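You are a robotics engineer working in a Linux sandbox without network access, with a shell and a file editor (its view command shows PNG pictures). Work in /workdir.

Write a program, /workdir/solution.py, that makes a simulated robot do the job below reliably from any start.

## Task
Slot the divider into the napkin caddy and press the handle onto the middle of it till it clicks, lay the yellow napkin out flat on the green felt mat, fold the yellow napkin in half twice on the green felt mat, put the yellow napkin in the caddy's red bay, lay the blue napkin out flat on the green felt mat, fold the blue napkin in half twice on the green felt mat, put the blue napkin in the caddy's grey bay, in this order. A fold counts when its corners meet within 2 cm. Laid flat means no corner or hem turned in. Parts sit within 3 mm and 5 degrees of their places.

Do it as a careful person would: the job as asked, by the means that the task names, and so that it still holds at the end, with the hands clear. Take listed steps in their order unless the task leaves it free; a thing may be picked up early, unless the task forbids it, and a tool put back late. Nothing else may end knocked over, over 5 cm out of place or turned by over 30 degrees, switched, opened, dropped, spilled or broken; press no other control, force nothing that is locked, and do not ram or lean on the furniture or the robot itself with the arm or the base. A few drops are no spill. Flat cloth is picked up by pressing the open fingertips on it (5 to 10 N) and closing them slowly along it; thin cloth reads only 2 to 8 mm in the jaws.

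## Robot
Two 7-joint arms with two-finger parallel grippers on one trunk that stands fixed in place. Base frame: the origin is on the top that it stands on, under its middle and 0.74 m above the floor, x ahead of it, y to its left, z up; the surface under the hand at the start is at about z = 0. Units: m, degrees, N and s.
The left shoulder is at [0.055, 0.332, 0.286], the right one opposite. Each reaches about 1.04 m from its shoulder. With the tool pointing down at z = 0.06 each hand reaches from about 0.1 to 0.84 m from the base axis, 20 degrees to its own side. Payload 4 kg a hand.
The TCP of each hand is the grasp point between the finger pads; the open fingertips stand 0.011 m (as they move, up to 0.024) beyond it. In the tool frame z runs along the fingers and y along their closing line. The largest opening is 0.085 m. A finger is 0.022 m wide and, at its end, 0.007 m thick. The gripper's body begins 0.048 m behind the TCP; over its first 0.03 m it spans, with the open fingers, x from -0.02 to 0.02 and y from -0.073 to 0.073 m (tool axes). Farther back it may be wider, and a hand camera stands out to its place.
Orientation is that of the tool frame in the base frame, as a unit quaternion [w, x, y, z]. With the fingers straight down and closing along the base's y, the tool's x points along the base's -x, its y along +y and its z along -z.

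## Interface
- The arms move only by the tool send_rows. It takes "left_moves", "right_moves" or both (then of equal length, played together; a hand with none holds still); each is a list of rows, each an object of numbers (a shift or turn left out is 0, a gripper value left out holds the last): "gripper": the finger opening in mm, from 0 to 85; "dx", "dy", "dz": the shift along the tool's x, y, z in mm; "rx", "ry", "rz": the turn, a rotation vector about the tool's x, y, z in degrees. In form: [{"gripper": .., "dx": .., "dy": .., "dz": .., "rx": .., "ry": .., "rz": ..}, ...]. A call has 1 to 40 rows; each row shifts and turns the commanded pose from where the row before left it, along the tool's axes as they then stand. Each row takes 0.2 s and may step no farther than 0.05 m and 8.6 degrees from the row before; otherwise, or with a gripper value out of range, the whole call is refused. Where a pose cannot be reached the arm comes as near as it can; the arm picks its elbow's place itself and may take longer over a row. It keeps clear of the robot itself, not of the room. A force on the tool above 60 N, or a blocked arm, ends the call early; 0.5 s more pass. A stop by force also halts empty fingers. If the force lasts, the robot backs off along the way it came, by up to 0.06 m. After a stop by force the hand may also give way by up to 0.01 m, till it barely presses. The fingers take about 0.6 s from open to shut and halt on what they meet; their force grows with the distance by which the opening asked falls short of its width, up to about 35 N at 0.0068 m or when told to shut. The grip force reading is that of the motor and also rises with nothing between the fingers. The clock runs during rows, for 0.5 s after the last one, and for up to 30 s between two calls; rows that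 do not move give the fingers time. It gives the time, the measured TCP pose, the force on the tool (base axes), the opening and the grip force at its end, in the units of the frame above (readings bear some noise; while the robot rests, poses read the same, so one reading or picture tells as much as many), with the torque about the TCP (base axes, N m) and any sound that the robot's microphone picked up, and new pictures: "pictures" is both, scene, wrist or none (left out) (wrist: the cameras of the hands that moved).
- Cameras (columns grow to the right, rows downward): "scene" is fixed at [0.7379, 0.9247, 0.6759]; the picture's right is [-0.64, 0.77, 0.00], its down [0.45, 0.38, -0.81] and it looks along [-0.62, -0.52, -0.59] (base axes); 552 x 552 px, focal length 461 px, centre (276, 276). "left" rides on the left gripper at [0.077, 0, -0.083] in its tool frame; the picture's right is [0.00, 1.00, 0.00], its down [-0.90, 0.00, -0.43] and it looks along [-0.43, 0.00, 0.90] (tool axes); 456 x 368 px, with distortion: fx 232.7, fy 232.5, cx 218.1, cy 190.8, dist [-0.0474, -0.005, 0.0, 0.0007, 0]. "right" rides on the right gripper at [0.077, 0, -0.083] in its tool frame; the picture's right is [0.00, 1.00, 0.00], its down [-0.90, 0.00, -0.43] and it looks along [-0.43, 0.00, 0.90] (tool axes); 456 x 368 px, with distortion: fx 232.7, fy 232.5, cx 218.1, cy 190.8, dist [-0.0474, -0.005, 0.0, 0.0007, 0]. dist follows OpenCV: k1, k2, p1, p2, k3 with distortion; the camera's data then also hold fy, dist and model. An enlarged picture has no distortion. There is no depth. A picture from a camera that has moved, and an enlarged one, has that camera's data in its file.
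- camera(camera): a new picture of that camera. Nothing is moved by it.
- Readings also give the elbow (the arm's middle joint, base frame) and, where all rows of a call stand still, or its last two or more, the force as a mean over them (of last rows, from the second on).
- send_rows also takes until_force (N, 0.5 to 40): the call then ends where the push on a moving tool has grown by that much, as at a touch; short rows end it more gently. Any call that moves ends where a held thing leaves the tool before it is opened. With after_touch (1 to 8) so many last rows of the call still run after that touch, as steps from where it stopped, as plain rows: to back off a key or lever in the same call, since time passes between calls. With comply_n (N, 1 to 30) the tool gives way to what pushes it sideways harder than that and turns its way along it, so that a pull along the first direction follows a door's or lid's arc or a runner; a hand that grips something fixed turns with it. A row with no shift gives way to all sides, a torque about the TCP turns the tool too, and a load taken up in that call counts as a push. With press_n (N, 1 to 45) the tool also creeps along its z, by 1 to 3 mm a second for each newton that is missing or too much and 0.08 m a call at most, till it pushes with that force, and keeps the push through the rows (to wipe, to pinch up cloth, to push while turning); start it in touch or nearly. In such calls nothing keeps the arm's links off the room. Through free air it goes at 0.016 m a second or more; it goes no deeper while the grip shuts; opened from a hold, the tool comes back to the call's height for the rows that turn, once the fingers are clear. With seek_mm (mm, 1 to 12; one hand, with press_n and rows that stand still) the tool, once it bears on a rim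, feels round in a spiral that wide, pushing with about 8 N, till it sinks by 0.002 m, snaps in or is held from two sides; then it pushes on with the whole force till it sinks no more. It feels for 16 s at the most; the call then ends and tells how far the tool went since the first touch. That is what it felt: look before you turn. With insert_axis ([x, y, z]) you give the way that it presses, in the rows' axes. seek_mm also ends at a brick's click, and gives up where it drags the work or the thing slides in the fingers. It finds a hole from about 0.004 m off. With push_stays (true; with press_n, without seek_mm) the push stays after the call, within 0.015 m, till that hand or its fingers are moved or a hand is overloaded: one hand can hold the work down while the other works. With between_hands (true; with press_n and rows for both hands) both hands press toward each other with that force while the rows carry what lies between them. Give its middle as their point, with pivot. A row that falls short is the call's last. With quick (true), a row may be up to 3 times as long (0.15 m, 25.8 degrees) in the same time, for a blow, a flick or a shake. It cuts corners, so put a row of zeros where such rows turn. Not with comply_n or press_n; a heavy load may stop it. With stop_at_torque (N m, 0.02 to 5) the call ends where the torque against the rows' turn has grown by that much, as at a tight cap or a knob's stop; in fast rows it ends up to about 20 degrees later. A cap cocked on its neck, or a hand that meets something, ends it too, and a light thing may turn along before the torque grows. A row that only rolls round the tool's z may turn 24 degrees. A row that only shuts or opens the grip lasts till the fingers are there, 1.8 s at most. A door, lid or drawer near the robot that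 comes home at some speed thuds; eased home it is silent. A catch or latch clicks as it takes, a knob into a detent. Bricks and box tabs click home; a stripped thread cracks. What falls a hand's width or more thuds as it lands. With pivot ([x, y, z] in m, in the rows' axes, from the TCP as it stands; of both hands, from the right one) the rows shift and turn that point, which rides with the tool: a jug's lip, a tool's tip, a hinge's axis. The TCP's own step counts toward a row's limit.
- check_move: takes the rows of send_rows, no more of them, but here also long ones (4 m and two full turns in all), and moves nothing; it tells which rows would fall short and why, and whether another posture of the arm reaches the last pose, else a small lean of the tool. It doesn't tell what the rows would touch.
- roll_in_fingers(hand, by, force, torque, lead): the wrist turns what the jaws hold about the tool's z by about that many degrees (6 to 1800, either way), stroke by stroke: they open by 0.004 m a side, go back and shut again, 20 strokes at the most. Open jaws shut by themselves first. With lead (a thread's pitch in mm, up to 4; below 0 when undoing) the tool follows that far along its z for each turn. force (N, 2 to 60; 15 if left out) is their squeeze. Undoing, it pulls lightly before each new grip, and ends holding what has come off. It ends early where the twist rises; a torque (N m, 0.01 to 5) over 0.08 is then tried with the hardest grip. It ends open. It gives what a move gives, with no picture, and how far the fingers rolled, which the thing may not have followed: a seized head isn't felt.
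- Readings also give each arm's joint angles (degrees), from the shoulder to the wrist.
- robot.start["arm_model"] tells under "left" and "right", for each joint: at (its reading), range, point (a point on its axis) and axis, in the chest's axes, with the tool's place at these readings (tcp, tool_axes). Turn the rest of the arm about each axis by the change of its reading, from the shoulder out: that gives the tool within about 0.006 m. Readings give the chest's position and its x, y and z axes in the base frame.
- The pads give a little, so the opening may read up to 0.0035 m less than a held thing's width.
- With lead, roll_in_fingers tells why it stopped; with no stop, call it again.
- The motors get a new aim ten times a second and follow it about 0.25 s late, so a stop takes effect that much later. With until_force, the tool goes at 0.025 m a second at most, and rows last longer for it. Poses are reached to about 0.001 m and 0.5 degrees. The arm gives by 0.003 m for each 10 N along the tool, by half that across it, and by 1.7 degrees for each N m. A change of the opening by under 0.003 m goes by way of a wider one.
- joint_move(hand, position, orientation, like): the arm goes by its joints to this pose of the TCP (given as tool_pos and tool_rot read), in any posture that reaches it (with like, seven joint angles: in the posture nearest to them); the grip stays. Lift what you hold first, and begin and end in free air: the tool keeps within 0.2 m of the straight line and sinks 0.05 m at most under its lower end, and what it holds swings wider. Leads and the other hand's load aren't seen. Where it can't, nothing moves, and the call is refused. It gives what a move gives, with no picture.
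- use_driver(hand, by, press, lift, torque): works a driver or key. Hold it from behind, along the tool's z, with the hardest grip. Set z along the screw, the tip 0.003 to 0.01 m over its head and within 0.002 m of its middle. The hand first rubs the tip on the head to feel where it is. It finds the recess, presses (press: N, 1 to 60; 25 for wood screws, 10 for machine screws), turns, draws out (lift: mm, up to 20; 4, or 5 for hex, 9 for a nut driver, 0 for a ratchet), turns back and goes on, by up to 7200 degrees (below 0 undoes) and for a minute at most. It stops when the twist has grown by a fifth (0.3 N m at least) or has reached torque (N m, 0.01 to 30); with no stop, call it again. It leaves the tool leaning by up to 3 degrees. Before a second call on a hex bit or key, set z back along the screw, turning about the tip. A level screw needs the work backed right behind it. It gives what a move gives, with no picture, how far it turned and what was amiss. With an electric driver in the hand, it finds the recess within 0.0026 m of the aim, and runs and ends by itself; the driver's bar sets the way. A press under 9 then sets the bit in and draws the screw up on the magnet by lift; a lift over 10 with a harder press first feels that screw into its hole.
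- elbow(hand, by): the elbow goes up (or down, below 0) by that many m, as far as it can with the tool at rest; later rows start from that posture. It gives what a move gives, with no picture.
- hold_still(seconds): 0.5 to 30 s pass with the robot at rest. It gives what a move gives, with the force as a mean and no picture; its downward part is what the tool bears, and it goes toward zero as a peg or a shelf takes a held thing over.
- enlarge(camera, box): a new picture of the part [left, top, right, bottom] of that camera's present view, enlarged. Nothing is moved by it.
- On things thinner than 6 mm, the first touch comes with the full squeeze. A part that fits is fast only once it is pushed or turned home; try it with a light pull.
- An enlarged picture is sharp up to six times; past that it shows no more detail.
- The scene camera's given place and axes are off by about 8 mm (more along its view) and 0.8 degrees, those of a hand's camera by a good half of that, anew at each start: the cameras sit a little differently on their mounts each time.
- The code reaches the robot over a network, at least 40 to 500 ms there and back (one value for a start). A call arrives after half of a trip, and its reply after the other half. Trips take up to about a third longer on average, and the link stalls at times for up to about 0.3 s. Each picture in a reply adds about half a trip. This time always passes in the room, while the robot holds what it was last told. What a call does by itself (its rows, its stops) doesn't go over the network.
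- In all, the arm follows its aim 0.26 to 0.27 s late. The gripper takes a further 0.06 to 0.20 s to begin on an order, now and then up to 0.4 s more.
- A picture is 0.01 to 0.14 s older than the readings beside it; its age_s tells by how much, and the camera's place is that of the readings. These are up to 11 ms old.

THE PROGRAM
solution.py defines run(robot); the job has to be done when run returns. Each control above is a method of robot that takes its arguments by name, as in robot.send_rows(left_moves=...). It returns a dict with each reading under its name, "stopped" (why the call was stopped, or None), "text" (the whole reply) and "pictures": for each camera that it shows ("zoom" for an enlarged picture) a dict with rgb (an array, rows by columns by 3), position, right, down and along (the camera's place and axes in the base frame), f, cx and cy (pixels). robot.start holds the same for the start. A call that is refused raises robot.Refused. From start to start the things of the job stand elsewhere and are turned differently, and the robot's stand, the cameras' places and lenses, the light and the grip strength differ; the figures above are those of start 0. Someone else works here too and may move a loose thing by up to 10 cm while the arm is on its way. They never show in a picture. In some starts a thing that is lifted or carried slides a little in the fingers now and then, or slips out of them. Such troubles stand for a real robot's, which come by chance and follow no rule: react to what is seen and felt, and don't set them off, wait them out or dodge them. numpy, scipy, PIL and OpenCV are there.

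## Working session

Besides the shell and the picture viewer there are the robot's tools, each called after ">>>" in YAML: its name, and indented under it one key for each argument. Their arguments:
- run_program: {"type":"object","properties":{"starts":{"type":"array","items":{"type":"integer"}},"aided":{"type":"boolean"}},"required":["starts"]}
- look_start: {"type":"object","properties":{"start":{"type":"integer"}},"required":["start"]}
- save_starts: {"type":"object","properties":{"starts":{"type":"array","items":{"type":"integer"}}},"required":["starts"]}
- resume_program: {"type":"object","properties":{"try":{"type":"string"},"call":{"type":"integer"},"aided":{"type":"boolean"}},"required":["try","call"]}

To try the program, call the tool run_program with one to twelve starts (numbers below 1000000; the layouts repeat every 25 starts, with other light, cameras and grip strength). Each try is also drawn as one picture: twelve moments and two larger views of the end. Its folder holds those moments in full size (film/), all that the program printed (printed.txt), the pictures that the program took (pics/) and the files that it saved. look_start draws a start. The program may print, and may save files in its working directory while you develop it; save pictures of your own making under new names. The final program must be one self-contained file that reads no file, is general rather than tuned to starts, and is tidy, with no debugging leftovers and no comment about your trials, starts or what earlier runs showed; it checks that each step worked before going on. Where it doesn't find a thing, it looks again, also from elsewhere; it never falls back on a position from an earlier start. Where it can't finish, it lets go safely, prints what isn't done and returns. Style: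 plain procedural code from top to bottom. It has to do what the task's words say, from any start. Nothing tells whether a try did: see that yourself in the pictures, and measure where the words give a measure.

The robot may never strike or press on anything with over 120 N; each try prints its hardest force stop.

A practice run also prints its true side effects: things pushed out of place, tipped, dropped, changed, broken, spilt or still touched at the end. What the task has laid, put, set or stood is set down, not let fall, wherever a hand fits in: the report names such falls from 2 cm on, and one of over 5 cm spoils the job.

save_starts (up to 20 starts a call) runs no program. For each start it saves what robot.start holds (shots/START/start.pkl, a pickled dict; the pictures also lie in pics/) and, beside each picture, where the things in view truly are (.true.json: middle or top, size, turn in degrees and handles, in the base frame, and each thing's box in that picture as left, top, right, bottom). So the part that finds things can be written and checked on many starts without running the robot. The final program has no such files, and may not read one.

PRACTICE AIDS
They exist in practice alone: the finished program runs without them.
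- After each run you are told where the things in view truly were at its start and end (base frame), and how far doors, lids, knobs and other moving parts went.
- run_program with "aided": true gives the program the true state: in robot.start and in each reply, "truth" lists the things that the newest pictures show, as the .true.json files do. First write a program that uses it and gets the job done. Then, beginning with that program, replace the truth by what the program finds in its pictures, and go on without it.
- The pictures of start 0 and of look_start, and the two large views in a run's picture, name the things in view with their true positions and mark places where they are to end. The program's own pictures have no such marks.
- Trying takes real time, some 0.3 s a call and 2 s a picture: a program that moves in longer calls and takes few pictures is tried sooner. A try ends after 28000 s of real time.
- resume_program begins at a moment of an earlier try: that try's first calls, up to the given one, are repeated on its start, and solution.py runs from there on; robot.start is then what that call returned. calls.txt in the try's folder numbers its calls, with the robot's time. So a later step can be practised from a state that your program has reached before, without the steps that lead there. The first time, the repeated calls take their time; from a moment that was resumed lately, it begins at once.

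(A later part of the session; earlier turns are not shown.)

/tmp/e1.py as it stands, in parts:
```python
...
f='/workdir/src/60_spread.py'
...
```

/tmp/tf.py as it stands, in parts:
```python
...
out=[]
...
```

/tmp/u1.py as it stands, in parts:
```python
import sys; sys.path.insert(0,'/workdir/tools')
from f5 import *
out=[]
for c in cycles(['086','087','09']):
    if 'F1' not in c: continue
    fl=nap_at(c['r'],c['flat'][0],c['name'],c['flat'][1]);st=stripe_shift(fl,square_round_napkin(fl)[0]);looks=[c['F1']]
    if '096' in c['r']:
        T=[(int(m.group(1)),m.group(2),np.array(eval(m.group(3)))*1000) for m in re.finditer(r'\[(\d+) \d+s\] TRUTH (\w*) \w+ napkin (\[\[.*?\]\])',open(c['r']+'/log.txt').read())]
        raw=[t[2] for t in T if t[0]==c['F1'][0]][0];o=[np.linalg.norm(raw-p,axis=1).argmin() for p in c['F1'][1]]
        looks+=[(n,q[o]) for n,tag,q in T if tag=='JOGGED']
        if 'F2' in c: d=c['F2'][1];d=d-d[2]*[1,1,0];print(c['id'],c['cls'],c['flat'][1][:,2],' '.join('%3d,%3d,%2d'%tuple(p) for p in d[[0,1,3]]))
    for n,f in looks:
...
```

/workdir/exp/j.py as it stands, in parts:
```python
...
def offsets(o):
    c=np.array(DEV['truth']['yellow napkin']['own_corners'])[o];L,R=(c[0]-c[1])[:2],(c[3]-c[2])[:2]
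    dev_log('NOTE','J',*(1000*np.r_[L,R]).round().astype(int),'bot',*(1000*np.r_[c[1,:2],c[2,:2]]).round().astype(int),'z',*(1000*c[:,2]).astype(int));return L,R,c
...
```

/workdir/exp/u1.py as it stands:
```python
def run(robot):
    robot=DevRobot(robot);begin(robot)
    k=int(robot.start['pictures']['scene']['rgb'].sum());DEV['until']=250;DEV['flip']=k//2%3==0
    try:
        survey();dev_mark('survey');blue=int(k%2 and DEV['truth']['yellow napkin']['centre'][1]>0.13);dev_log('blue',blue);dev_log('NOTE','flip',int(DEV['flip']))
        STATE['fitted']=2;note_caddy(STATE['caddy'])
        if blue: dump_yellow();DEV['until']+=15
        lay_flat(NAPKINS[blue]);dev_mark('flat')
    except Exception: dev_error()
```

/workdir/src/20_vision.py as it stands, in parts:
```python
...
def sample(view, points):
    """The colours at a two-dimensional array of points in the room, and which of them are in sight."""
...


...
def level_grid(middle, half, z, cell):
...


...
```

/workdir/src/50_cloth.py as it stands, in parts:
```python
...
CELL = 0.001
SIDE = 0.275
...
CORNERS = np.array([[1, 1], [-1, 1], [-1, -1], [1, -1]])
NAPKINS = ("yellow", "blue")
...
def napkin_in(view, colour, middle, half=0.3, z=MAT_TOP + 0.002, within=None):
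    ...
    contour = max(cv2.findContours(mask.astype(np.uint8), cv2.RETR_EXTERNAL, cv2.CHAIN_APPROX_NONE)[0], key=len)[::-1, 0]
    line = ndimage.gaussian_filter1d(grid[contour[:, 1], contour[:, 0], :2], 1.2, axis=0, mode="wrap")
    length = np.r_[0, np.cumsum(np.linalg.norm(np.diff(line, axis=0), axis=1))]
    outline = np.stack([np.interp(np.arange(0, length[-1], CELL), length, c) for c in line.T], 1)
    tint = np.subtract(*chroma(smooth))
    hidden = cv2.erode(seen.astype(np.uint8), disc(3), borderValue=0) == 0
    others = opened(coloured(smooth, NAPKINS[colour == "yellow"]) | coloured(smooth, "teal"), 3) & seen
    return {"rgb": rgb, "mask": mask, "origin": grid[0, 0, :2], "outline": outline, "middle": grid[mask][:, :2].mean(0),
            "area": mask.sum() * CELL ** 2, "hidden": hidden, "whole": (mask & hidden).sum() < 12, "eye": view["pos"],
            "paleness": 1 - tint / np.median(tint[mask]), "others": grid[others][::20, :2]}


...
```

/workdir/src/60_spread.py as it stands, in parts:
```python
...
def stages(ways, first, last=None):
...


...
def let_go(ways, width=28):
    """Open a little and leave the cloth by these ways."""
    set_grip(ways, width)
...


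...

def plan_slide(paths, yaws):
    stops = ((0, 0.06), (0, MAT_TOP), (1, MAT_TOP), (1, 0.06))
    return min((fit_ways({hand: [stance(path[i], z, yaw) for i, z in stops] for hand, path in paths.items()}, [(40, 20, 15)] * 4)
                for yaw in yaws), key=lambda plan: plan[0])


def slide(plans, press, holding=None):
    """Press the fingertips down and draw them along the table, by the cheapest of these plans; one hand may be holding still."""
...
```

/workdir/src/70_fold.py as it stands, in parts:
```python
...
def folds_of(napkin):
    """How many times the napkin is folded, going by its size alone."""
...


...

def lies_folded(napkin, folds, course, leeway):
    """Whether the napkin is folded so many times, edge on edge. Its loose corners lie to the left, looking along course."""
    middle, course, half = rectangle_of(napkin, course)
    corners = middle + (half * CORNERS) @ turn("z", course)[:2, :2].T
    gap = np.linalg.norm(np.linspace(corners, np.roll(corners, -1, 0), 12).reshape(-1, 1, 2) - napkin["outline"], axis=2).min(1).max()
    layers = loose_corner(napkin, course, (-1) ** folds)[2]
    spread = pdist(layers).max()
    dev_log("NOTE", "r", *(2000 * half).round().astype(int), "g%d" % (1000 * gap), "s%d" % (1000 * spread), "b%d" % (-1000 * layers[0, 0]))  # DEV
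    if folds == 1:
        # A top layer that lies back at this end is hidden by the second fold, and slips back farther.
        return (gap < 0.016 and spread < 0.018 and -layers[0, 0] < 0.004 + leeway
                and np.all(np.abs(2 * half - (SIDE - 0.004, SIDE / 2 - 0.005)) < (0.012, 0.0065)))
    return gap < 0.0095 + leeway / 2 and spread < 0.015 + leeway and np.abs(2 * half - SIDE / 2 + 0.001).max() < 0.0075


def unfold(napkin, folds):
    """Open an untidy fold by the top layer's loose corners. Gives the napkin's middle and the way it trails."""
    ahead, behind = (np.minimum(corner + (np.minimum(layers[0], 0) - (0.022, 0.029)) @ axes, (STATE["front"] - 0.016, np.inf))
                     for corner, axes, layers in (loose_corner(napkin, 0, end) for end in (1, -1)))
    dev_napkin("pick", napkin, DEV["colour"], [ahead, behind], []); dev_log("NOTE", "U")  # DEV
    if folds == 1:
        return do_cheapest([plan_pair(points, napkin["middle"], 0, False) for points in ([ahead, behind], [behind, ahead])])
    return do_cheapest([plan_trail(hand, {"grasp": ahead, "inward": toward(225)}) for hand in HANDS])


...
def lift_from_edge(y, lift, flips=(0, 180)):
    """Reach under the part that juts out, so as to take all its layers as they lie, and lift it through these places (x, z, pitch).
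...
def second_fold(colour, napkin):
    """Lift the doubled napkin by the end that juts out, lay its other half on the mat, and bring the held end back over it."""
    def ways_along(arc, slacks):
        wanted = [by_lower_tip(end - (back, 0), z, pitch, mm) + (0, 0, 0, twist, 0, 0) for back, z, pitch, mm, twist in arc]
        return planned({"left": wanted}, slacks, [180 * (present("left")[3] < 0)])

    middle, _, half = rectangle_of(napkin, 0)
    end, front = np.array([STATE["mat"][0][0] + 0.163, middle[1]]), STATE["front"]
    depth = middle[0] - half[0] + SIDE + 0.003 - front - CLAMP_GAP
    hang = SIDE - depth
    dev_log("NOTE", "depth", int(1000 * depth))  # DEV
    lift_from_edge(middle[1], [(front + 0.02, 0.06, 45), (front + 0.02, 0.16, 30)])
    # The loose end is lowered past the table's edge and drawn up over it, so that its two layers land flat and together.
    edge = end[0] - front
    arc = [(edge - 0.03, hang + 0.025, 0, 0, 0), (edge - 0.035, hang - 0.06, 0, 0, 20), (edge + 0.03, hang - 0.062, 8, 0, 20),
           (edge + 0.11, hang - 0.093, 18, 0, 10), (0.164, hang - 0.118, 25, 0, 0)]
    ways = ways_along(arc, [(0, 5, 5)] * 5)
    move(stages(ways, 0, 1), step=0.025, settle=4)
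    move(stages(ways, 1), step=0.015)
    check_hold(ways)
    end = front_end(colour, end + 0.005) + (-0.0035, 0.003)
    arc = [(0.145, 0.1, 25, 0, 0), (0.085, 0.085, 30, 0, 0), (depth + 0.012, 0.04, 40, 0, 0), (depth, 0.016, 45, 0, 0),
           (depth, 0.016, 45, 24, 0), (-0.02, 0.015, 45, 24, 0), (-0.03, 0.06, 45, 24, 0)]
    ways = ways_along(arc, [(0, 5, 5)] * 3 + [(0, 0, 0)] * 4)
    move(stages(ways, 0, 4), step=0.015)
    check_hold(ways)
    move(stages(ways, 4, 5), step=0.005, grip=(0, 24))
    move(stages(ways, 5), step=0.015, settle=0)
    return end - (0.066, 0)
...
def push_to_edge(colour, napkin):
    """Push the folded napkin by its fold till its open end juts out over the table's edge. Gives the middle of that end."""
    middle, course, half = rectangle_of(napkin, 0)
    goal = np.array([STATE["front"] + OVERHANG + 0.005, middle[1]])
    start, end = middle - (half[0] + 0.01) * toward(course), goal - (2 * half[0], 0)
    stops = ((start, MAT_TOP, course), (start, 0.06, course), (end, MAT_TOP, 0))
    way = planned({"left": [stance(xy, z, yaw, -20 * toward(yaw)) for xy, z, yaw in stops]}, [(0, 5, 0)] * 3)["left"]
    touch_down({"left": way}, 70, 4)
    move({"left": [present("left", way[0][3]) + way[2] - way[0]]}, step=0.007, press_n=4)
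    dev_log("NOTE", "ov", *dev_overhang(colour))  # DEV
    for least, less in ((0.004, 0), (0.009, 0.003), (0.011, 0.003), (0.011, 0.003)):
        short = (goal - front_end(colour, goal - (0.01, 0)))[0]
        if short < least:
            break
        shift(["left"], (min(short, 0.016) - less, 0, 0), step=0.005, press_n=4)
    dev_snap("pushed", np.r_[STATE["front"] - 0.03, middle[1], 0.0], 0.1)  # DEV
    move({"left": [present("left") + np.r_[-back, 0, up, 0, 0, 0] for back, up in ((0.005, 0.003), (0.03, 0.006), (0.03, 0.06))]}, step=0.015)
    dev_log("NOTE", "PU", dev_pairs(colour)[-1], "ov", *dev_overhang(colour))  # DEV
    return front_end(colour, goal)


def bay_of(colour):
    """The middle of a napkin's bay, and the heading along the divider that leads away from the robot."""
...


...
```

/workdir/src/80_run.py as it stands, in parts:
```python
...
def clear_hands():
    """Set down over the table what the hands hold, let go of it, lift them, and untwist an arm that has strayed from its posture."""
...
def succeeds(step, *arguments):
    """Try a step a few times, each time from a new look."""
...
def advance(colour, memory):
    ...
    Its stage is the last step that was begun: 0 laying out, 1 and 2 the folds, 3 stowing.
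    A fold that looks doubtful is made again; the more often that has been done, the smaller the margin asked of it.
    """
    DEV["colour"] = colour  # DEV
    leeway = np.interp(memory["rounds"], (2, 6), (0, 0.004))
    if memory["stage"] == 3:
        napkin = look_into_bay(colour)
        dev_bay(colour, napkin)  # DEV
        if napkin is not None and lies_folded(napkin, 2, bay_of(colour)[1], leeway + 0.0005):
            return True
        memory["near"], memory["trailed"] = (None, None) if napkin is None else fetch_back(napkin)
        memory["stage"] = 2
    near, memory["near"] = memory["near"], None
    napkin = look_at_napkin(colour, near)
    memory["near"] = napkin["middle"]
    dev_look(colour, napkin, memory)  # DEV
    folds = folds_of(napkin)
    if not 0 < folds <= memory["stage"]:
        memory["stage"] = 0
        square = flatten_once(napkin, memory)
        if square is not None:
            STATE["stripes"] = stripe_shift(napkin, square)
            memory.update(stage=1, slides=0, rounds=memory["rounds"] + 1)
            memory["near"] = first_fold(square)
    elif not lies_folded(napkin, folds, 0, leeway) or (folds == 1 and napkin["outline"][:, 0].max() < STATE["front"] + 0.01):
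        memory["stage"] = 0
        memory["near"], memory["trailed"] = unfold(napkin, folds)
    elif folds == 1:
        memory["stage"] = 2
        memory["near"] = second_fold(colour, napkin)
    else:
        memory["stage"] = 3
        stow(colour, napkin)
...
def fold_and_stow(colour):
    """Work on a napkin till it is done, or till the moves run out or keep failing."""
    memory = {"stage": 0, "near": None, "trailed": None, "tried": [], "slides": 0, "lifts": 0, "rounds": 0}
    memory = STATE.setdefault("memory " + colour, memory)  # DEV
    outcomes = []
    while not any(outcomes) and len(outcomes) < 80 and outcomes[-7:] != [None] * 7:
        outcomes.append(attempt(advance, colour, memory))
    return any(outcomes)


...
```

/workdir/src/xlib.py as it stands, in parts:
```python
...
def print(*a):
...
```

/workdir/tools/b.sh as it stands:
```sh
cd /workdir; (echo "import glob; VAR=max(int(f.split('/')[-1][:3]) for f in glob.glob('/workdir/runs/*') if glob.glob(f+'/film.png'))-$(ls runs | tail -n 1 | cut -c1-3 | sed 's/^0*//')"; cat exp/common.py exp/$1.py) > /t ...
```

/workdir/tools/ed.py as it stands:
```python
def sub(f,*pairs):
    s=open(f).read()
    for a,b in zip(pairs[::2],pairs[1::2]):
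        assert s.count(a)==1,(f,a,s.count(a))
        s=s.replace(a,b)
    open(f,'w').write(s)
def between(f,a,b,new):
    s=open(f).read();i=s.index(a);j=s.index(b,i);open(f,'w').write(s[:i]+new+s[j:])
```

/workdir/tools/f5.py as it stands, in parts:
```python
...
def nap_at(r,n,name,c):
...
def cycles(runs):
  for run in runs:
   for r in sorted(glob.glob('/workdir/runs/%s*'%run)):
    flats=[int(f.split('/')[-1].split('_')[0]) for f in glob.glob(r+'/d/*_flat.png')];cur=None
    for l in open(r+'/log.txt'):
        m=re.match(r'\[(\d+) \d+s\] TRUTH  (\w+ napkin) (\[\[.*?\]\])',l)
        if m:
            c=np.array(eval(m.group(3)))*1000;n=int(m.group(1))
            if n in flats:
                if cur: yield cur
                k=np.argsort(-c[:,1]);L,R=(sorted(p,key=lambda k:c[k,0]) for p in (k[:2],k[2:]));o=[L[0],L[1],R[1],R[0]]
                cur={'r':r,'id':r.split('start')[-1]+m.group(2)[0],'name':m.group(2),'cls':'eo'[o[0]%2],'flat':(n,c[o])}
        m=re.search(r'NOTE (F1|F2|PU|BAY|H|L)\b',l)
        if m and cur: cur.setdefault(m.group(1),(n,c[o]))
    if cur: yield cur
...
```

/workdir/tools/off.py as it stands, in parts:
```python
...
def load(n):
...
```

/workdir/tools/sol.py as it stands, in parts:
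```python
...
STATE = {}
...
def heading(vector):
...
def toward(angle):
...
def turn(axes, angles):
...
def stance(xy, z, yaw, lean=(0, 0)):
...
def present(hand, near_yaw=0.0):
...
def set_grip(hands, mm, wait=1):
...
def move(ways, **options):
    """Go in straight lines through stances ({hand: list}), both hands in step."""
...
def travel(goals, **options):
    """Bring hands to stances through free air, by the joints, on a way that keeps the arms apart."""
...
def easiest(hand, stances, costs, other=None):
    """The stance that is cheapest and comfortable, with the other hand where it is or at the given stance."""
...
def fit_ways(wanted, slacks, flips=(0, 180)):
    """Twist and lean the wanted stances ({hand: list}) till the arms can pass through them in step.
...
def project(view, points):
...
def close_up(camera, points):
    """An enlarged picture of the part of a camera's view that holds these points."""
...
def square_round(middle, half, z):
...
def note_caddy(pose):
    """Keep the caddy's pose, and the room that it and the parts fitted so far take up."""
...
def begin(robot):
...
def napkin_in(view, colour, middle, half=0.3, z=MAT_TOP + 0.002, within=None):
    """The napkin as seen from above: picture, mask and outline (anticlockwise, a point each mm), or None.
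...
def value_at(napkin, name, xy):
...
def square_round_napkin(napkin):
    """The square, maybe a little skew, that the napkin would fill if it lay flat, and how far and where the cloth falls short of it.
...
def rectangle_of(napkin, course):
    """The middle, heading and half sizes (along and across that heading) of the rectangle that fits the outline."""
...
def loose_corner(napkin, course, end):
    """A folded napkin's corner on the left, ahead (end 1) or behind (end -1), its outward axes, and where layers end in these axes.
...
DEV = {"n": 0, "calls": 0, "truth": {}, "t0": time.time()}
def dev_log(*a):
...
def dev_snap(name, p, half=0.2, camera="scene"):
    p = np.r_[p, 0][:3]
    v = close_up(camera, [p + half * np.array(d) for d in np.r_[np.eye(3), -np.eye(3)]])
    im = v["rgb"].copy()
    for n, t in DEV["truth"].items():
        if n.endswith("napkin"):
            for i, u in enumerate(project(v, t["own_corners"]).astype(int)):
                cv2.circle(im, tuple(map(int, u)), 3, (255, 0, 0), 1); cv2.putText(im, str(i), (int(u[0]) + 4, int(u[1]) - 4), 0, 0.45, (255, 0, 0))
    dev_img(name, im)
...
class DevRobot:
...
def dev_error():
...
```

```bash
cd /workdir; sed -i "s/if n in flats:/if n+('096' in r) in flats:/" tools/f5.py; timeout 100 python3 /tmp/u1.py; cat > /tmp/u2.py <<'E'
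import sys; sys.path.insert(0,'/workdir/tools')
from f5 import *
np.set_printoptions(precision=2)
R=[];names='bL yL wL bR yR wR shear odd skew hemoff foldoff outoff wdiff len'.split()
for o in pickle.load(open('/tmp/f1.pkl','rb')):
    STATE['stripes']=o['st'];nap=o['nap'];f=o['f'];t=np.r_[(f[0]-f[1])[:2],(f[3]-f[2])[:2]];row=[]
    if abs(t).max()>40: continue
    for end in (1,-1):
        corner,axes,layers=loose_corner(nap,0,end);line=(nap['outline']-corner)@axes.T
        ox=np.percentile(line[(line[:,1]>-0.034)&(line[:,1]<-0.008)&(line[:,0]>-0.04),0],75)
        s=line[abs(line[:,0]+0.024+0.02*(end>0))<0.011,1];oy=np.median(s[s>-0.06]);fy=np.median(s[s<-0.06])
        row+=[ox-layers[0,0],oy-layers[0,1],oy-fy]
    mid,course,half=rectangle_of(nap,0);ax=turn('z',course)[:2,:2].T;xs=np.arange(-0.1,0.1,0.001)-0.02
    def ph(y0):
        p=value_at(nap,'paleness',mid+np.stack(np.meshgrid(xs,y0+np.arange(-0.008,0.008,0.001)),-1)@ax).mean(0);return np.angle(p@np.exp(2j*np.pi*xs/0.05))/2/np.pi*0.05-o['st'][1]
    a,b=ph(half[1]-0.018),ph(0.018-half[1]);line=(nap['outline']-mid)@ax.T
    oR=[np.median(line[(abs(line[:,1]-y0)<0.008)&(line[:,0]<0),0]) for y0 in (half[1]-0.018,0.018-half[1])]
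    row+=[a-b,0.001*(o['cls']=='o'),o['skew']/1000,a-0.1377-oR[0],b-0.1377-oR[1],oR[0]-oR[1],row[2]-row[5],2*half[0]]
    jog='096' in o['r'] and not glob.glob(o['r']+'/d/%03d_fold1.png'%o['n'])
    R.append(np.r_[t,jog,o['z'][0],1000*np.array(row)])
    if '096' in o['r']: print(o['id'],o['cls'],*R[-1].round().astype(int))
R=np.array(R);ok=(R[:,3]>-8)&(R[:,1]>-8)&(R[:,4]==0);X=R[ok,6:]
import itertools
for j,nm in enumerate(('Lx','Ly','Rx','Ry')):
    y=R[ok,j];print(nm,len(y),'mean %.1f sd %.1f'%(y.mean(),y.std()))
    for k in (1,2,3):
        res=[]
        for c in itertools.combinations(range(len(names)),k):
            A=np.c_[np.ones(len(y)),X[:,c]];H=A@np.linalg.pinv(A);res.append((np.sqrt((((y-H@y)/(1-np.diag(H)))**2).mean()),[names[i] for i in c],np.linalg.pinv(A)@y))
        for r in sorted(res,key=lambda r:r[0])[:3 if k<3 else 1]: print('   %.2f'%r[0],r[1],r[2])
E
python3 /tmp/u2.py
```

```text
1304y e [4. 4. 9. 4.]  -1,  2,11   2, -2, 9  -5,  2, 7
1308y o [6. 4. 4. 4.] -10, 10, 9  -2,  4, 9  -3,  4, 4
1313y o [5. 4. 4. 4.] -11, 16, 9  -1, 10, 8  -8, 11, 4
1315y e [ 4.  7.  4. 15.]  -2,  5, 8   1,  0, 5  -4,  1, 4
1317y e [ 6.  7. 13.  9.]  -5,  2,13  -2, -1, 7 -10,  1, 4
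1320y e [4. 5. 4. 4.]  -5,  2, 6  -2, -5, 6  -7,  1, 5
92
1304y e 3 2 9 1 0 4 -11 1 133 7 1 133 2 0 -2 7 4 -1 0 270
1304y e 2 3 3 -3 1 4 -7 2 133 4 2 133 1 0 -2 4 3 -1 0 272
1308y o -3 12 -1 3 0 6 2 -3 131 0 -1 131 0 1 5 0 2 1 0 275
1308y o -1 5 3 3 1 6 -1 -2 132 1 0 131 -1 1 5 1 2 1 1 272
1309y o 2 13 -3 -2 0 5 -2 -2 132 -1 2 133 0 1 -1 -1 1 2 -1 273
1309y o 3 6 0 -2 1 5 -2 -1 129 -1 1 133 -1 1 -1 -1 1 1 -4 271
1309y o 3 5 0 -2 1 5 -2 -1 129 -1 1 133 -1 1 -1 -1 1 1 -4 272
1312y o -8 18 -4 -5 0 4 4 1 139 0 3 137 0 1 1 -1 1 2 1 276
1312y o -4 5 2 -5 1 4 -3 1 134 0 2 136 -2 1 1 -1 2 1 -2 271
1313y o 2 11 0 6 0 5 -3 -1 128 2 0 124 4 1 -3 1 4 7 4 272
1313y o 3 3 1 6 1 5 -5 0 131 3 2 129 2 1 -3 2 3 3 2 268
1315y e 5 0 8 -2 0 4 -5 0 132 3 1 132 1 0 2 4 1 -2 0 269
1315y e 2 3 3 -2 1 4 -3 0 133 3 2 134 -1 0 2 3 0 -4 -1 271
1317y e 5 1 1 -16 0 6 1 2 127 1 14 126 1 0 -2 -1 -4 -3 1 273
1319y e 18 -21 18 2 0 9 -7 16 133 14 1 136 9 0 -3 14 -1 -6 -3 276
1319y e 9 -4 2 -3 1 9 -3 4 130 2 2 133 2 0 -3 1 -3 -3 -3 271
1319y e 10 2 2 -3 1 9 -2 1 131 1 2 133 1 0 -3 2 -1 -2 -2 271
1320y e 4 7 14 1 0 4 -7 1 132 9 1 133 4 0 -5 8 4 0 -1 272
1320y e 1 9 4 -1 1 4 -4 0 133 2 2 133 0 0 -5 2 2 -1 0 272
1320y e -1 9 6 -2 1 4 -4 -1 132 2 2 133 0 0 -5 1 2 1 -1 270
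1320y e 0 9 4 -2 1 4 -3 0 132 2 1 132 -1 0 -5 2 2 -1 0 272
Lx 64 mean 1.6 sd 7.2
   6.12 ['bL'] [-1.05 -1.13]
   6.12 ['bR'] [-2.24  1.55]
   6.13 ['odd'] [ 6.07 -8.13]
   5.65 ['bL', 'len'] [-380.72   -1.66    1.39]
   5.71 ['bL', 'odd'] [ 2.81 -0.76 -5.47]
   5.73 ['odd', 'foldoff'] [ 1.99 -6.34  1.88]
   5.49 ['odd', 'foldoff', 'outoff'] [ 1.82 -6.19  2.11 -0.41]
Ly 64 mean 8.5 sd 5.3
   4.74 ['skew'] [9.01 1.14]
   4.77 ['odd'] [5.59 5.33]
   4.97 ['bL'] [10.    0.63]
   4.57 ['odd', 'skew'] [6.96 3.45 0.76]
   4.58 ['yL', 'odd'] [ 5.29 -1.41  4.68]
   4.64 ['yL', 'skew'] [ 8.38 -1.2   0.96]
   4.49 ['yL', 'odd', 'skew'] [ 6.45 -1.13  3.3   0.61]
Rx 64 mean 0.4 sd 7.2
   4.68 ['bR'] [-4.91  2.14]
   4.77 ['odd'] [  6.52 -11.15]
   5.61 ['skew'] [-0.47 -1.99]
   3.79 ['bR', 'odd'] [ 0.78  1.38 -6.96]
   3.81 ['odd', 'hemoff'] [ 4.31 -9.42  0.71]
   4.01 ['odd', 'foldoff'] [ 1.91 -9.12  2.13]
   3.07 ['odd', 'hemoff', 'foldoff'] [ 1.26 -8.21  0.59  1.58]
Ry 64 mean 1.4 sd 4.0
   3.60 ['yR'] [ 3.04 -1.56]
   3.70 ['outoff'] [1.11 0.41]
   3.74 ['shear'] [0.7  0.86]
   3.36 ['yR', 'shear'] [ 2.29 -1.45  0.77]
   3.54 ['yR', 'outoff'] [ 2.48 -1.17  0.23]
   3.56 ['bR', 'outoff'] [-0.36  0.54  0.58]
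   3.28 ['yR', 'shear', 'hemoff'] [ 2.13 -1.11  0.99 -0.21]
```

```bash
cd /workdir; cat > /tmp/u3.py <<'E'
import sys; sys.path.insert(0,'/workdir/tools')
from f5 import *
F=pickle.load(open('/tmp/f1.pkl','rb'));R=[]
for c in cycles(['095','096']):
    if 'F2' not in c: continue
    o=[o for o in F if o['r']==c['r'] and o['n']<c['F2'][0]][-1];nap=o['nap'];mid,course,half=rectangle_of(nap,0);d=c['F2'][1]
    line=nap['outline'];s=line[abs(line[:,0]-o['front']+0.005)<0.01,1];hi,lo=np.median(s[s>mid[1]]),np.median(s[s<mid[1]])
    m=(d[0]+d[1]-d[2]-d[3])[:2]/2
    if np.linalg.norm(d[3]-d[2])>25: continue
    R.append([*m,115*np.radians(course),1000*((hi+lo)/2-mid[1]),1000*(hi-mid[1])-66,(o['f'][0,1]+o['f'][1,1])/2-1000*mid[1]-66]);print(c['id'],c['cls'],np.round(R[-1],1))
R=np.array(R);print(R.mean(0),R.std(0),[((R[:,1]-R[:,j]).mean().round(1),(R[:,1]-R[:,j]).std().round(1)) for j in (2,3,4,5)])
E
python3 /tmp/u3.py; cat > /tmp/u4.py <<'E'
import sys; sys.path.insert(0,'/workdir/tools')
from f5 import *
ims=[];out=[]
for r in sorted(glob.glob('/workdir/runs/096*')):
    for m in re.finditer(r'CURL (\d+)',open(r+'/log.txt').read()):
        n=int(m.group(1));g=glob.glob(r+'/v/%03d_scene*'%(n+1))
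        if not g: continue
        v=pickle.load(open(g[0],'rb'));c=np.array(v['truth']['yellow napkin']['own_corners'])*1000
        top=nap_at(r,n,'yellow napkin',c);sq,gap,_=square_round_napkin(top);k=c[np.argmax(c[:,:2]@(-1,1))]
        side=napkin_in(v,'yellow',sq[1]+(0.04,-0.04),0.1);out.append((r[-4:],n,top,side,sq,k,gap))
        im=v['rgb'].copy();im=np.clip(im*1.3,0,255).astype(np.uint8)
        for u in project(v,np.c_[top['outline'],np.full(len(top['outline']),0.005)][::3]).astype(int): cv2.circle(im,tuple(map(int,u)),1,(0,255,255),-1)
        u=project(v,np.r_[sq[1]+(0.02,-0.02),0.005]).astype(int);im=cv2.getRectSubPix(im,(300,250),tuple(map(float,u)));cv2.putText(im,'%s z%d g%d'%(r[-4:],k[2],1000*gap),(0,14),0,0.5,(255,0,255));ims.append(im)
pickle.dump(out,open('/tmp/curl.pkl','wb'));ims+=[ims[0]*0]*(-len(ims)%5)
cv2.imwrite('view/a.png',np.vstack([np.hstack(ims[i:i+5]) for i in range(0,len(ims),5)])[:,:,::-1])
E
python3 /tmp/u4.py
```

```text
1200y o [-5.   0.5  0.1 -0.  -1.8 -6.5]
1201y o [ -0.5  -2.   -0.4  -1.   -3.7 -10.2]
1201b o [ 4.5 -1.   1.7  0.3 -2.7 -8.7]
1202y o [  1.5  -9.5  -0.1  -0.7  -3.5 -13.4]
1202y o [-3.   0.5 -0.2 -0.8 -3.4 -7.6]
1205y o [-2.   1.  -1.3 -1.6 -0.2 -5.7]
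1205y o [-2.  -3.5 -1.3 -0.9 -0.1 -8. ]
1208y o [  2.   -6.   -0.    0.1  -2.9 -10.2]
1209y o [ 0.  -2.5 -3.1 -2.5 -1.7 -5.7]
1209b o [ 4.  -4.  -0.9 -0.8 -0.8 -7.3]
1210y o [ 0.  -1.5 -1.8 -3.2 -2.7 -6.8]
1212y o [-2.5 -1.  -2.  -1.6  0.5 -7.3]
1216y e [-2.  -4.5 -4.5 -4.5 -5.9 -6.2]
1221y e [  4.5  -3.5  -7.7  -7.9  -9.5 -12.3]
1221b e [  1.5  -2.5  -3.5  -3.6  -4.8 -10. ]
1304y e [ 3.  -1.  -2.6 -2.9 -2.7 -4. ]
1308y o [-4.5  5.  -3.1 -3.  -3.5 -3. ]
1313y o [-2.   7.5 -2.5 -3.  -3.5 -4.4]
1315y e [ 1.5  2.   0.3 -0.6 -1.4  0.2]
1317y e [ 1.5  0.  -2.1 -2.9 -6.2 -6.4]
1320y e [ 0.  -2.  -3.7 -3.1 -3.7 -6.9]
[ 0.0238 -1.3333 -1.8523 -2.1118 -3.0592 -7.1636] [2.7189 3.5333 2.0133 1.8635 2.2527 3.0096] [(np.float64(0.5), np.float64(4.1)), (np.float64(0.8), np.float64(4.1)), (np.float64(1.7), np.float64(4.0)), (np.float64(5.8), np.float64(2.5))]
```

View /workdir/view/a.png

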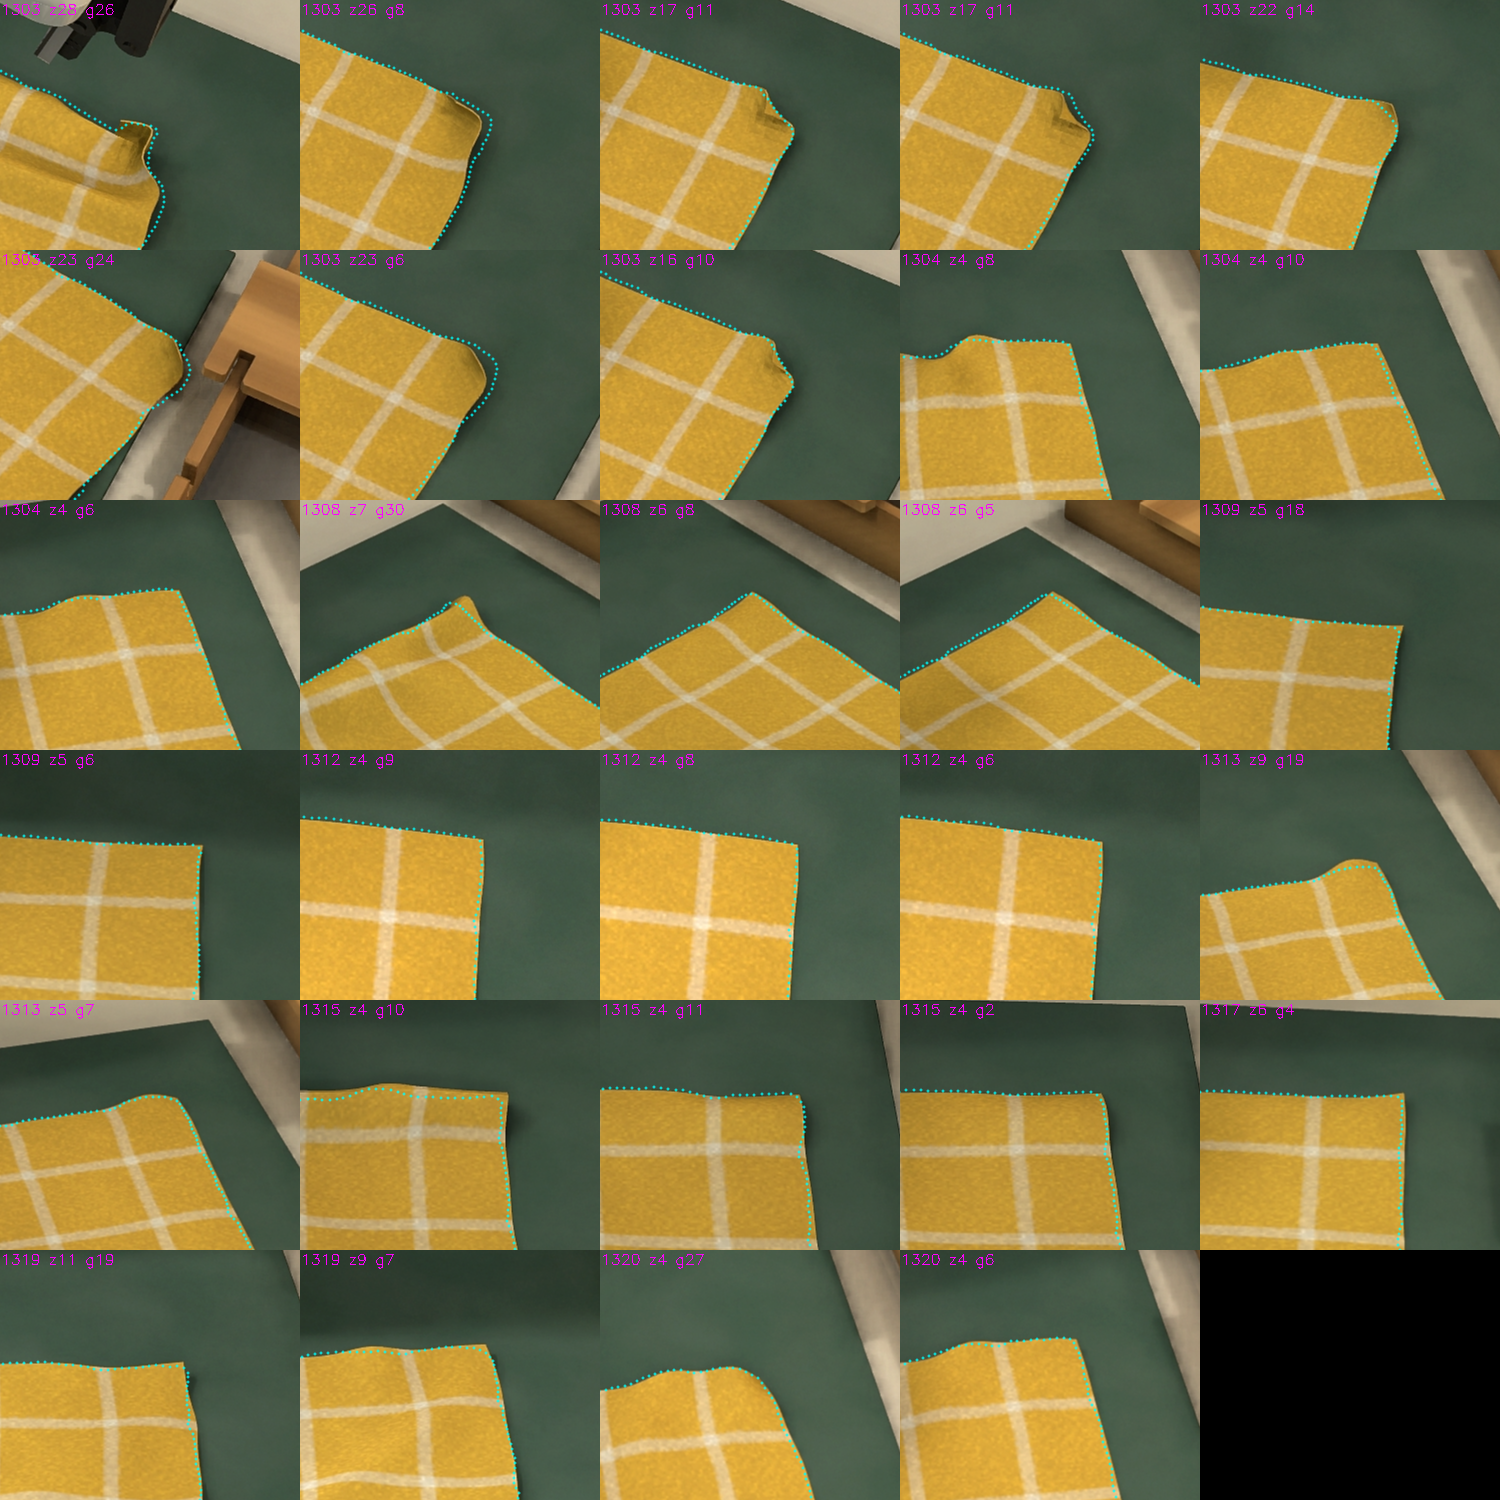

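```bash
cd /workdir; cat > /tmp/u5.py <<'E'
import sys; sys.path.insert(0,'/workdir/tools')
from f5 import *
F=[o for o in pickle.load(open('/tmp/f1.pkl','rb')) if '096' in o['r']]
for a,b in zip(F,F[1:]):
    if a['r']!=b['r']: continue
    V=[pickle.load(open(glob.glob(o['r']+'/v/%03d_*'%o['n'])[0],'rb')) for o in (a,b)];res=[]
    for k in range(3):
        c=a['f'][3,:2]/1000+(0.063+0.05*k,-0.063)
        I=[sample(v,level_grid(c,h,0.005,0.0005))[0].sum(-1) for v,h in zip(V,(0.008,0.025))]
        I=[cv2.GaussianBlur(i,(0,0),1)-cv2.GaussianBlur(i,(0,0),5) for i in I];m=cv2.matchTemplate(I[1],I[0],cv2.TM_CCOEFF_NORMED);res.append('%.2f/%.2f'%(m.max(),np.percentile(m,99)))
    print(a['id'],V[0]['rgb'].shape,'%.1f px/mm'%(V[0]['f'][0]/460),res)
for c in cycles(['095']):
    if 'BAY' in c: v=pickle.load(open(glob.glob(c['r']+'/v/%03d_*'%c['BAY'][0])[0],'rb'));print(c['id'],v['rgb'].shape,v['f'][0]/320,(v['pos']-c['BAY'][1].mean(0)/1000).round(2),end=';')
E
python3 /tmp/u5.py; grep -n "def look_down" -A8 src/30_survey.py; grep -n "def level_grid" -A4 src/20_vision.py
```

```text
1304y (373, 456, 3) 1.1 px/mm ['0.85/0.29', '0.88/0.29', '0.90/0.27']
1308y (373, 456, 3) 1.1 px/mm ['0.79/0.29', '0.87/0.32', '0.88/0.34']
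1309y (373, 456, 3) 1.1 px/mm ['0.86/0.24', '0.82/0.29', '0.88/0.28']
1309y (373, 456, 3) 1.1 px/mm ['0.88/0.30', '0.87/0.28', '0.85/0.31']
1312y (373, 456, 3) 1.0 px/mm ['0.78/0.23', '0.84/0.30', '0.86/0.28']
1313y (373, 456, 3) 1.1 px/mm ['0.88/0.29', '0.84/0.28', '0.87/0.27']
1315y (373, 456, 3) 1.0 px/mm ['0.90/0.29', '0.86/0.29', '0.90/0.30']
1319y (373, 456, 3) 1.0 px/mm ['0.71/0.23', '0.67/0.30', '0.57/0.48']
1319y (373, 456, 3) 1.1 px/mm ['0.87/0.28', '0.83/0.33', '0.85/0.31']
1320y (373, 456, 3) 1.1 px/mm ['0.85/0.31', '0.84/0.32', '0.83/0.31']
1320y (373, 456, 3) 1.1 px/mm ['0.85/0.26', '0.89/0.29', '0.86/0.27']
1320y (373, 456, 3) 1.1 px/mm ['0.85/0.30', '0.88/0.32', '0.88/0.26']
1200y (373, 456, 3) 1.3915625 [ 0.06 -0.06  0.3 ];1201y (373, 456, 3) 1.7731249999999998 [ 0.05 -0.06  0.31];1202y (373, 456, 3) 1.2390625 [ 0.05 -0.07  0.31];1205y (373, 456, 3) 1.2153125 [ 0.06 -0.06  0.31];1208y (373, 456, 3) 1.71625 [ 0.06 -0.06  0.31];1209y (373, 456, 3) 1.3459375 [ 0.07 -0.07  0.3 ];1210y (373, 456, 3) 1.353125 [ 0.06 -0.06  0.31];1212y (373, 456, 3) 1.2415625000000001 [ 0.04 -0.02  0.31];1212y (373, 456, 3) 1.2265625 [ 0.06 -0.05  0.3 ];1216y (373, 456, 3) 1.2484375 [ 0.07 -0.05  0.32];1221y (373, 456, 3) 1.1871874999999998 [ 0.07 -0.07  0.31];1221b (373, 456, 3) 1.3365624999999999 [ 0.07 -0.06  0.3 ];71:def look_down(hand, target, height, yaw=None):
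72-    """A picture from above a point, with the other hand out of the way."""
73-    aside = REST[OTHER[hand]]
74-    travel({hand: viewpoint(hand, target, height, yaw, aside), OTHER[hand]: aside}, settle=4, grip=85)
75-    return snapshot(hand)
76-
77-
78-def search(rough, view, places, name):
79-    """Find a thing roughly in a picture, or else in pictures from above other places."""
77:def level_grid(middle, half, z, cell):
78-    ticks = np.arange(-half, half, cell)
79-    return np.stack(np.broadcast_arrays(middle[0] + ticks[None], middle[1] + ticks[:, None], z), -1)
80-
81-
```

```bash
cd /workdir; cat > /tmp/u6.py <<'E'
import sys; sys.path.insert(0,'/workdir/tools')
from f5 import *
np.set_printoptions(precision=1)
F=pickle.load(open('/tmp/f1.pkl','rb'))
for run in ('093','095','096'):
    E=[1000*square_round_napkin(nap_at(c['r'],c['flat'][0],c['name'],c['flat'][1]))[0].mean(0)-c['flat'][1].mean(0)[:2] for c in cycles([run])];print(run,np.mean(E,0),np.std(E,0))
for o in F:
    if o['cls']=='o' and o['r'].split('/')[-1][:3] in ('095','096'):
        mid,course,half=rectangle_of(o['nap'],0);q=(o['f'][:,:2]-1000*mid)@turn('z',course)[:2,:2];print(o['id'],'w%d'%(2000*half[1]),*q[:,1].round().astype(int),'z',*o['f'][:2,2].astype(int),end=' ; ')
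E
python3 /tmp/u6.py; echo; stat -c '%y %n' runs/095_start1200/{film.png,log.txt,v/$(ls runs/095_start1200/v | head -n 1)} runs/096_start1303/{film.png,log.txt} | cut -c12-19,36-; ls -t runs/095*/film.png | head -n 1 | xargs stat -c %y; for r in runs/095*; do grep MARK $r/log.txt | tail -n 1 | tr -d '[]s' | awk '{printf "%s/%s/%.2f ",$1,$2,$NF/$2}'; done; grep -n "calibrate=" src/*.py | cut -c1-150
```

```text
093 [0.6 0.4] [0.7 1.5]
095 [-0.2 -0. ] [1.  1.3]
096 [-0.7  0.1] [0.8 1.2]
1200y w131 59 60 52 67 z 12 -11 ; 1201y w131 64 48 61 64 z -12 -20 ; 1201b w128 62 48 56 62 z -9 -14 ; 1202y w131 61 45 66 66 z -11 -19 ; 1202y w132 64 54 65 63 z -10 -9 ; 1205y w130 64 62 60 49 z 4 -9 ; 1205y w133 63 61 65 63 z -1 -11 ; 1205y w134 67 52 66 64 z 6 -14 ; 1208y w131 67 45 67 68 z -6 -19 ; 1208y w128 66 53 63 65 z -9 -18 ; 1208y w130 64 51 68 68 z -13 -19 ; 1209y w133 70 59 67 66 z -4 -13 ; 1209b w133 67 53 66 64 z -5 -11 ; 1210y w134 65 57 65 67 z -10 -16 ; 1212y w137 68 55 67 67 z -5 -10 ; 1212y w133 66 65 68 62 z 3 -16 ; 1219y w139 66 52 69 69 z -16 -22 ; 1219y w135 65 55 70 69 z -16 -12 ; 1308y w133 69 57 60 63 z 3 -8 ; 1308y w132 69 64 61 64 z 3 -9 ; 1309y w133 67 54 66 63 z -8 -17 ; 1309y w131 68 62 64 62 z -8 -19 ; 1309y w131 67 62 64 62 z -9 -19 ; 1312y w138 68 50 68 63 z -5 -10 ; 1312y w134 67 62 66 61 z -10 -16 ; 1313y w130 65 54 58 64 z -6 -13 ; 1313y w132 66 63 58 64 z -7 -13 ; 
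00:00:00 runs/095_start1200/film.png
09:20:52 runs/095_start1200/log.txt
08:25:59 runs/095_start1200/v/002_scene_survey.pkl
00:00:00 runs/096_start1303/film.png
09:47:15 runs/096_start1303/log.txt
1970-01-01 00:00:00.000000000 +0000
438/1186/2.78 404/1174/2.71 495/1294/2.48 427/1172/2.81 476/1198/2.70 467/1188/2.72 464/1143/2.86 460/1119/2.87 390/1110/2.91 474/1270/2.57 493/1241/2.63 436/1042/2.91 src/20_vision.py:215:def fit_things(views, things, reaches, calibrate=False):
src/30_survey.py:114:        views, [(mat_edges, STATE["mat"], LYING), (caddy_edges, caddy, LYING)], (0.035, 0.012, 0.004), calibrate=True)
```

```bash
cd /workdir; python3 - <<'E'
import sys; sys.path.insert(0,'/workdir/tools')
from ed import *
sub('src/50_cloth.py','"eye": view["pos"],','"view": view,')
s=open('src/50_cloth.py').read()
s+='''def rise_at(napkin, point):
    """How far the cloth near a point stands up above the rest of it, as its weave shifts in a second picture from aside."""
    hand, inward, turns = napkin["view"]["camera"], heading(napkin["middle"] - point), np.arange(-180, 180, 45)
    move({hand: [easiest(hand, [present(hand) + np.r_[0.06 * toward(inward + by), 0, 0, 0, 0] for by in turns], np.abs(turns) / 90)]}, settle=4)
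    views = napkin["view"], close_up(hand, square_round(point + 0.095 * toward(inward), 0.095, 0))
    dev_log("STEREO", views[0]["id"], views[1]["id"], point.tolist())  # DEV
    return 0.0


'''
open('src/50_cloth.py','w').write(s)
sub('src/60_spread.py','def plan_slide(paths, yaws):','def plan_slide(paths, yaws, slack=(40, 20, 15)):','[(40, 20, 15)] * 4)','[slack] * 4)')
between('src/70_fold.py','def lies_folded(','def unfold(','''def shade_at(napkin, corner, axes):
    """The darkest part beside the loose hems, as a share of the usual brightness: a pleat or a turned corner casts shade, even from below."""
    cells = np.stack(np.meshgrid(np.arange(0.007, 0.118, CELL), np.arange(0.007, 0.055, CELL)), -1)
    light = ndimage.gaussian_filter(value_at(napkin, "rgb", corner - cells @ axes).max(-1), 1.5)
    return light.min() / np.median(light)


def lies_folded(napkin, folds, course, leeway):
    """Whether the napkin is folded so many times, edge on edge. Its loose corners lie to the left, looking along course."""
    middle, course, half = rectangle_of(napkin, course)
    corners = middle + (half * CORNERS) @ turn("z", course)[:2, :2].T
    gap = np.linalg.norm(np.linspace(corners, np.roll(corners, -1, 0), 12).reshape(-1, 1, 2) - napkin["outline"], axis=2).min(1).max()
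    corner, axes, layers = loose_corner(napkin, course, (-1) ** folds)
    spread, top = pdist(layers).max(), corner + np.minimum(layers[0], 0) @ axes
    dev_log("NOTE", "r", *(2000 * half).round().astype(int), "g%d" % (1000 * gap), "s%d" % (1000 * spread), "b%d" % (-1000 * layers[0, 0]), "d%d" % (100 * shade_at(napkin, top, axes)))  # DEV
    if folds == 1:
        # A top layer that lies back at this end is hidden by the second fold, and slips back farther.
        return (gap < 0.016 and spread < 0.018 and -layers[0, 0] < 0.006 + leeway
                and np.all(np.abs(2 * half - (SIDE - 0.004, SIDE / 2 - 0.004)) < (0.012, 0.008)))
    rise_at(napkin, top)  # DEV
    return (gap < 0.0095 + leeway / 2 and spread < 0.016 + leeway and np.abs(2 * half - SIDE / 2 + 0.001).max() < 0.0075
            and shade_at(napkin, top, axes) > 0.8 - 20 * leeway)


def top_layer_at(napkin, end):
    """The doubled napkin's upper corner at one end, and how far the lower layer shows beyond it, along and across the fold."""
    corner, axes, layers = loose_corner(napkin, 0, end)
    line = (napkin["outline"] - corner) @ axes.T
    edges = [np.percentile(np.r_[-0.05, line[(np.abs(line[:, 1 - k] + 0.022) < 0.012) & (line[:, k] > -0.05), k]], 75) for k in (0, 1)]
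    return corner + np.minimum(layers[0], 0) @ axes, np.clip(edges - layers[0], 0, 0.025)


def even_up(napkin, first):
    """Draw the doubled napkin's upper layer over the lower one with the fingertips. Gives False if the hems lie even already."""
    (ahead, bare_ahead), (behind, bare_behind) = top_layer_at(napkin, 1), top_layer_at(napkin, -1)
    starts = {"left": np.array([min(STATE["front"] - 0.068, ahead[0] - 0.036), ahead[1] - 0.024]), "right": behind + (0.036, -0.024)}
    pulls = {"left": bare_ahead * (1.5, 1), "right": bare_behind * (-1.5, 0.8)}
    if first and STATE["stripes"].prod() > 0 and bare_ahead[1] < 0.004:
        # The cloth gives along one diagonal. With the stripes this way round, the upper layer overshoots ahead and hides the lower one.
        pulls["left"] = np.array([max(pulls["left"][0], 0.005 + pulls["right"][0]), -0.009])
    hand = max(pulls, key=lambda hand: np.linalg.norm(pulls[hand]))
    if np.linalg.norm(pulls[hand]) < (0.0045 if first else 0.007):
        return False
    dev_log("NOTE", "J", hand[0], *(1000 * pulls[hand]).round().astype(int))  # DEV
    slide([plan_slide({hand: (starts[hand], starts[hand] + pulls[hand])}, [90], slack) for slack in ((20, 8, 4), (30, 12, 10))], 3)
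    return True


''')
sub('src/70_fold.py','''    middle, _, half = rectangle_of(napkin, 0)
    end, front''','''    middle, course, half = rectangle_of(napkin, 0)
    end, front''','lift_from_edge(middle[1], [(front','lift_from_edge(middle[1] + 0.115 * toward(course)[1], [(front','+ (-0.0035, 0.003)','- (0.0035, 0)',
 ''', [90], slack) for slack in ((20, 8, 4), (30, 12, 10))], 3)''',''', [90], (20, 8, 6))], 3)''')
sub('src/80_run.py','memory.update(stage=1, slides=0,','memory.update(stage=1, slides=0, pulls=0,','''    elif not lies_folded(napkin, folds, 0''','''    elif folds == 1 and memory["pulls"] <= 3 and even_up(napkin, memory["pulls"] == 1):
        pass
    elif not lies_folded(napkin, folds, 0''','''    folds = folds_of(napkin)
''','''    folds = folds_of(napkin)
    memory["pulls"] += 1
''','"slides": 0, "lifts"','"slides": 0, "pulls": 0, "lifts"','leeway + 0.0005','leeway + 0.003')
E
grep -n '"eye"' src/*.py; cat > exp/k.py <<'E'
_ff=first_fold
def run(robot):
    robot=DevRobot(robot);DEV['cap']=1230;begin(robot)
    try:
        succeeds(survey);t=DEV['truth']['caddy handle'];c=t['centre'];g=bay_of('blue')[0]
        try:
            w=fit_ways({'left':[stance(c,z,t['yaw']) for z in (0.12,0.01,0.12)]+[stance(g,z,t['yaw']) for z in (0.12,0.052,0.13)]},[(0,10,0)]*6)[1]
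            travel({'left':w['left'][0]},grip=45,settle=0);move(stages(w,1,2),step=0.025);set_grip(['left'],0);move(stages(w,2,5));let_go(stages(w,5),45)
        except Exception: dev_error();clear_hands()
        STATE['fitted']=2;note_caddy(STATE['caddy'])
        for colour in NAPKINS: fold_and_stow(colour)
    except Exception: dev_error()
def dev_snap(*a,**k): pass
def dev_overhang(colour): return []
E
python3 tools/build.py lib; cat tools/mock.py | head -n 50; cat /tmp/m.py | head -n 40
```

```text
from off import *
import sol
class Mock:
    Refused=KeyError
    def __init__(s):
        s.r=dict(STATE['reply']);s.pose={h:STATE['aim'][h] for h in HANDS};STATE['robot']=s;STATE['reply']=s.send_rows(left_moves=[{}])
    def send_rows(s,**k):
        r=dict(s.r);r['stopped']=None
        for h in HANDS:
            p,m=s.pose[h];assert len(k.get(h+'_moves',[]))<=40
            for row in k.get(h+'_moves',[]):
                d=np.array([row.get(a,0) for a in ('dx','dy','dz')])/1e3;w=np.array([row.get(a,0) for a in ('rx','ry','rz')])
                assert k.get('quick') or (np.linalg.norm(d)<=0.05 and np.linalg.norm(w)<=8.6),row
                p=p+m@d;m=m@Rotation.from_rotvec(w,degrees=True).as_matrix()
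                if 'gripper' in row: assert 0<=row['gripper']<=85;r[h+'_grip_width']=max(row['gripper']/1e3,0.0025)
            s.pose[h]=p,m;r[h+'_tool_pos']=list(p);r[h+'_tool_rot']=list(np.roll(Rotation.from_matrix(m).as_quat(),1))
            r[h+'_contact_force']=r[h+'_mean force']=np.array([0,0,k.get('press_n',0)]);r[h+'_elbow']=solve_arm(h,p[None],m[None])[1][0]
        r['t']+=0.5+0.2*max(len(k.get(h+'_moves',[])) for h in HANDS);s.r=r;return r
def mock(n):
    T=load(n);Mock();STATE['front']=STATE['mat'][0][0]+0.223
    sol.snapshot=sol.close_up=sol.dev_snap=sol.dev_mark=sol.dev_tips=lambda *a,**k:None
    return T
def err():
    e=sys.exc_info();return repr(e[1])+' '+">".join("%s:%d"%(f.name,f.lineno) for f in traceback.extract_tb(e[2])[-4:])
import sys;sys.path.insert(0,'/workdir/tools')
from mock import *
DEV['offline']=1;DEV['colour']='x';sol.refind_caddy=lambda v:None
sol.dev_log=lambda *a: print(a[1][:6],"%.0f"%a[2],end=' | ') if a[0]=='plan' else None
for n in map(int,sys.argv[1:]):
    mock(n);STATE['stripes']=np.array([1,n%2-.5]);STATE['fitted']=2;note_caddy(STATE['caddy']);print('\n',n,end=' ')
    try:
        c=first_fold(flat_middle()+0.136*np.array([[1,1],[-1,1],[-1,-1],[1,-1]]));look_down('left',c,0.46,0)
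        sol.front_end=lambda c,e:e;sol.rectangle_of=lambda n,k:(n,0,(0.137,0.066));c=second_fold('x',c);look_down('left',c,0.46,0)
        for col in NAPKINS:
            sol.rectangle_of=lambda n,k:(n,0,(0.069,0.066));stow(col,c);travel(REST)
    except Exception: print(err())
```

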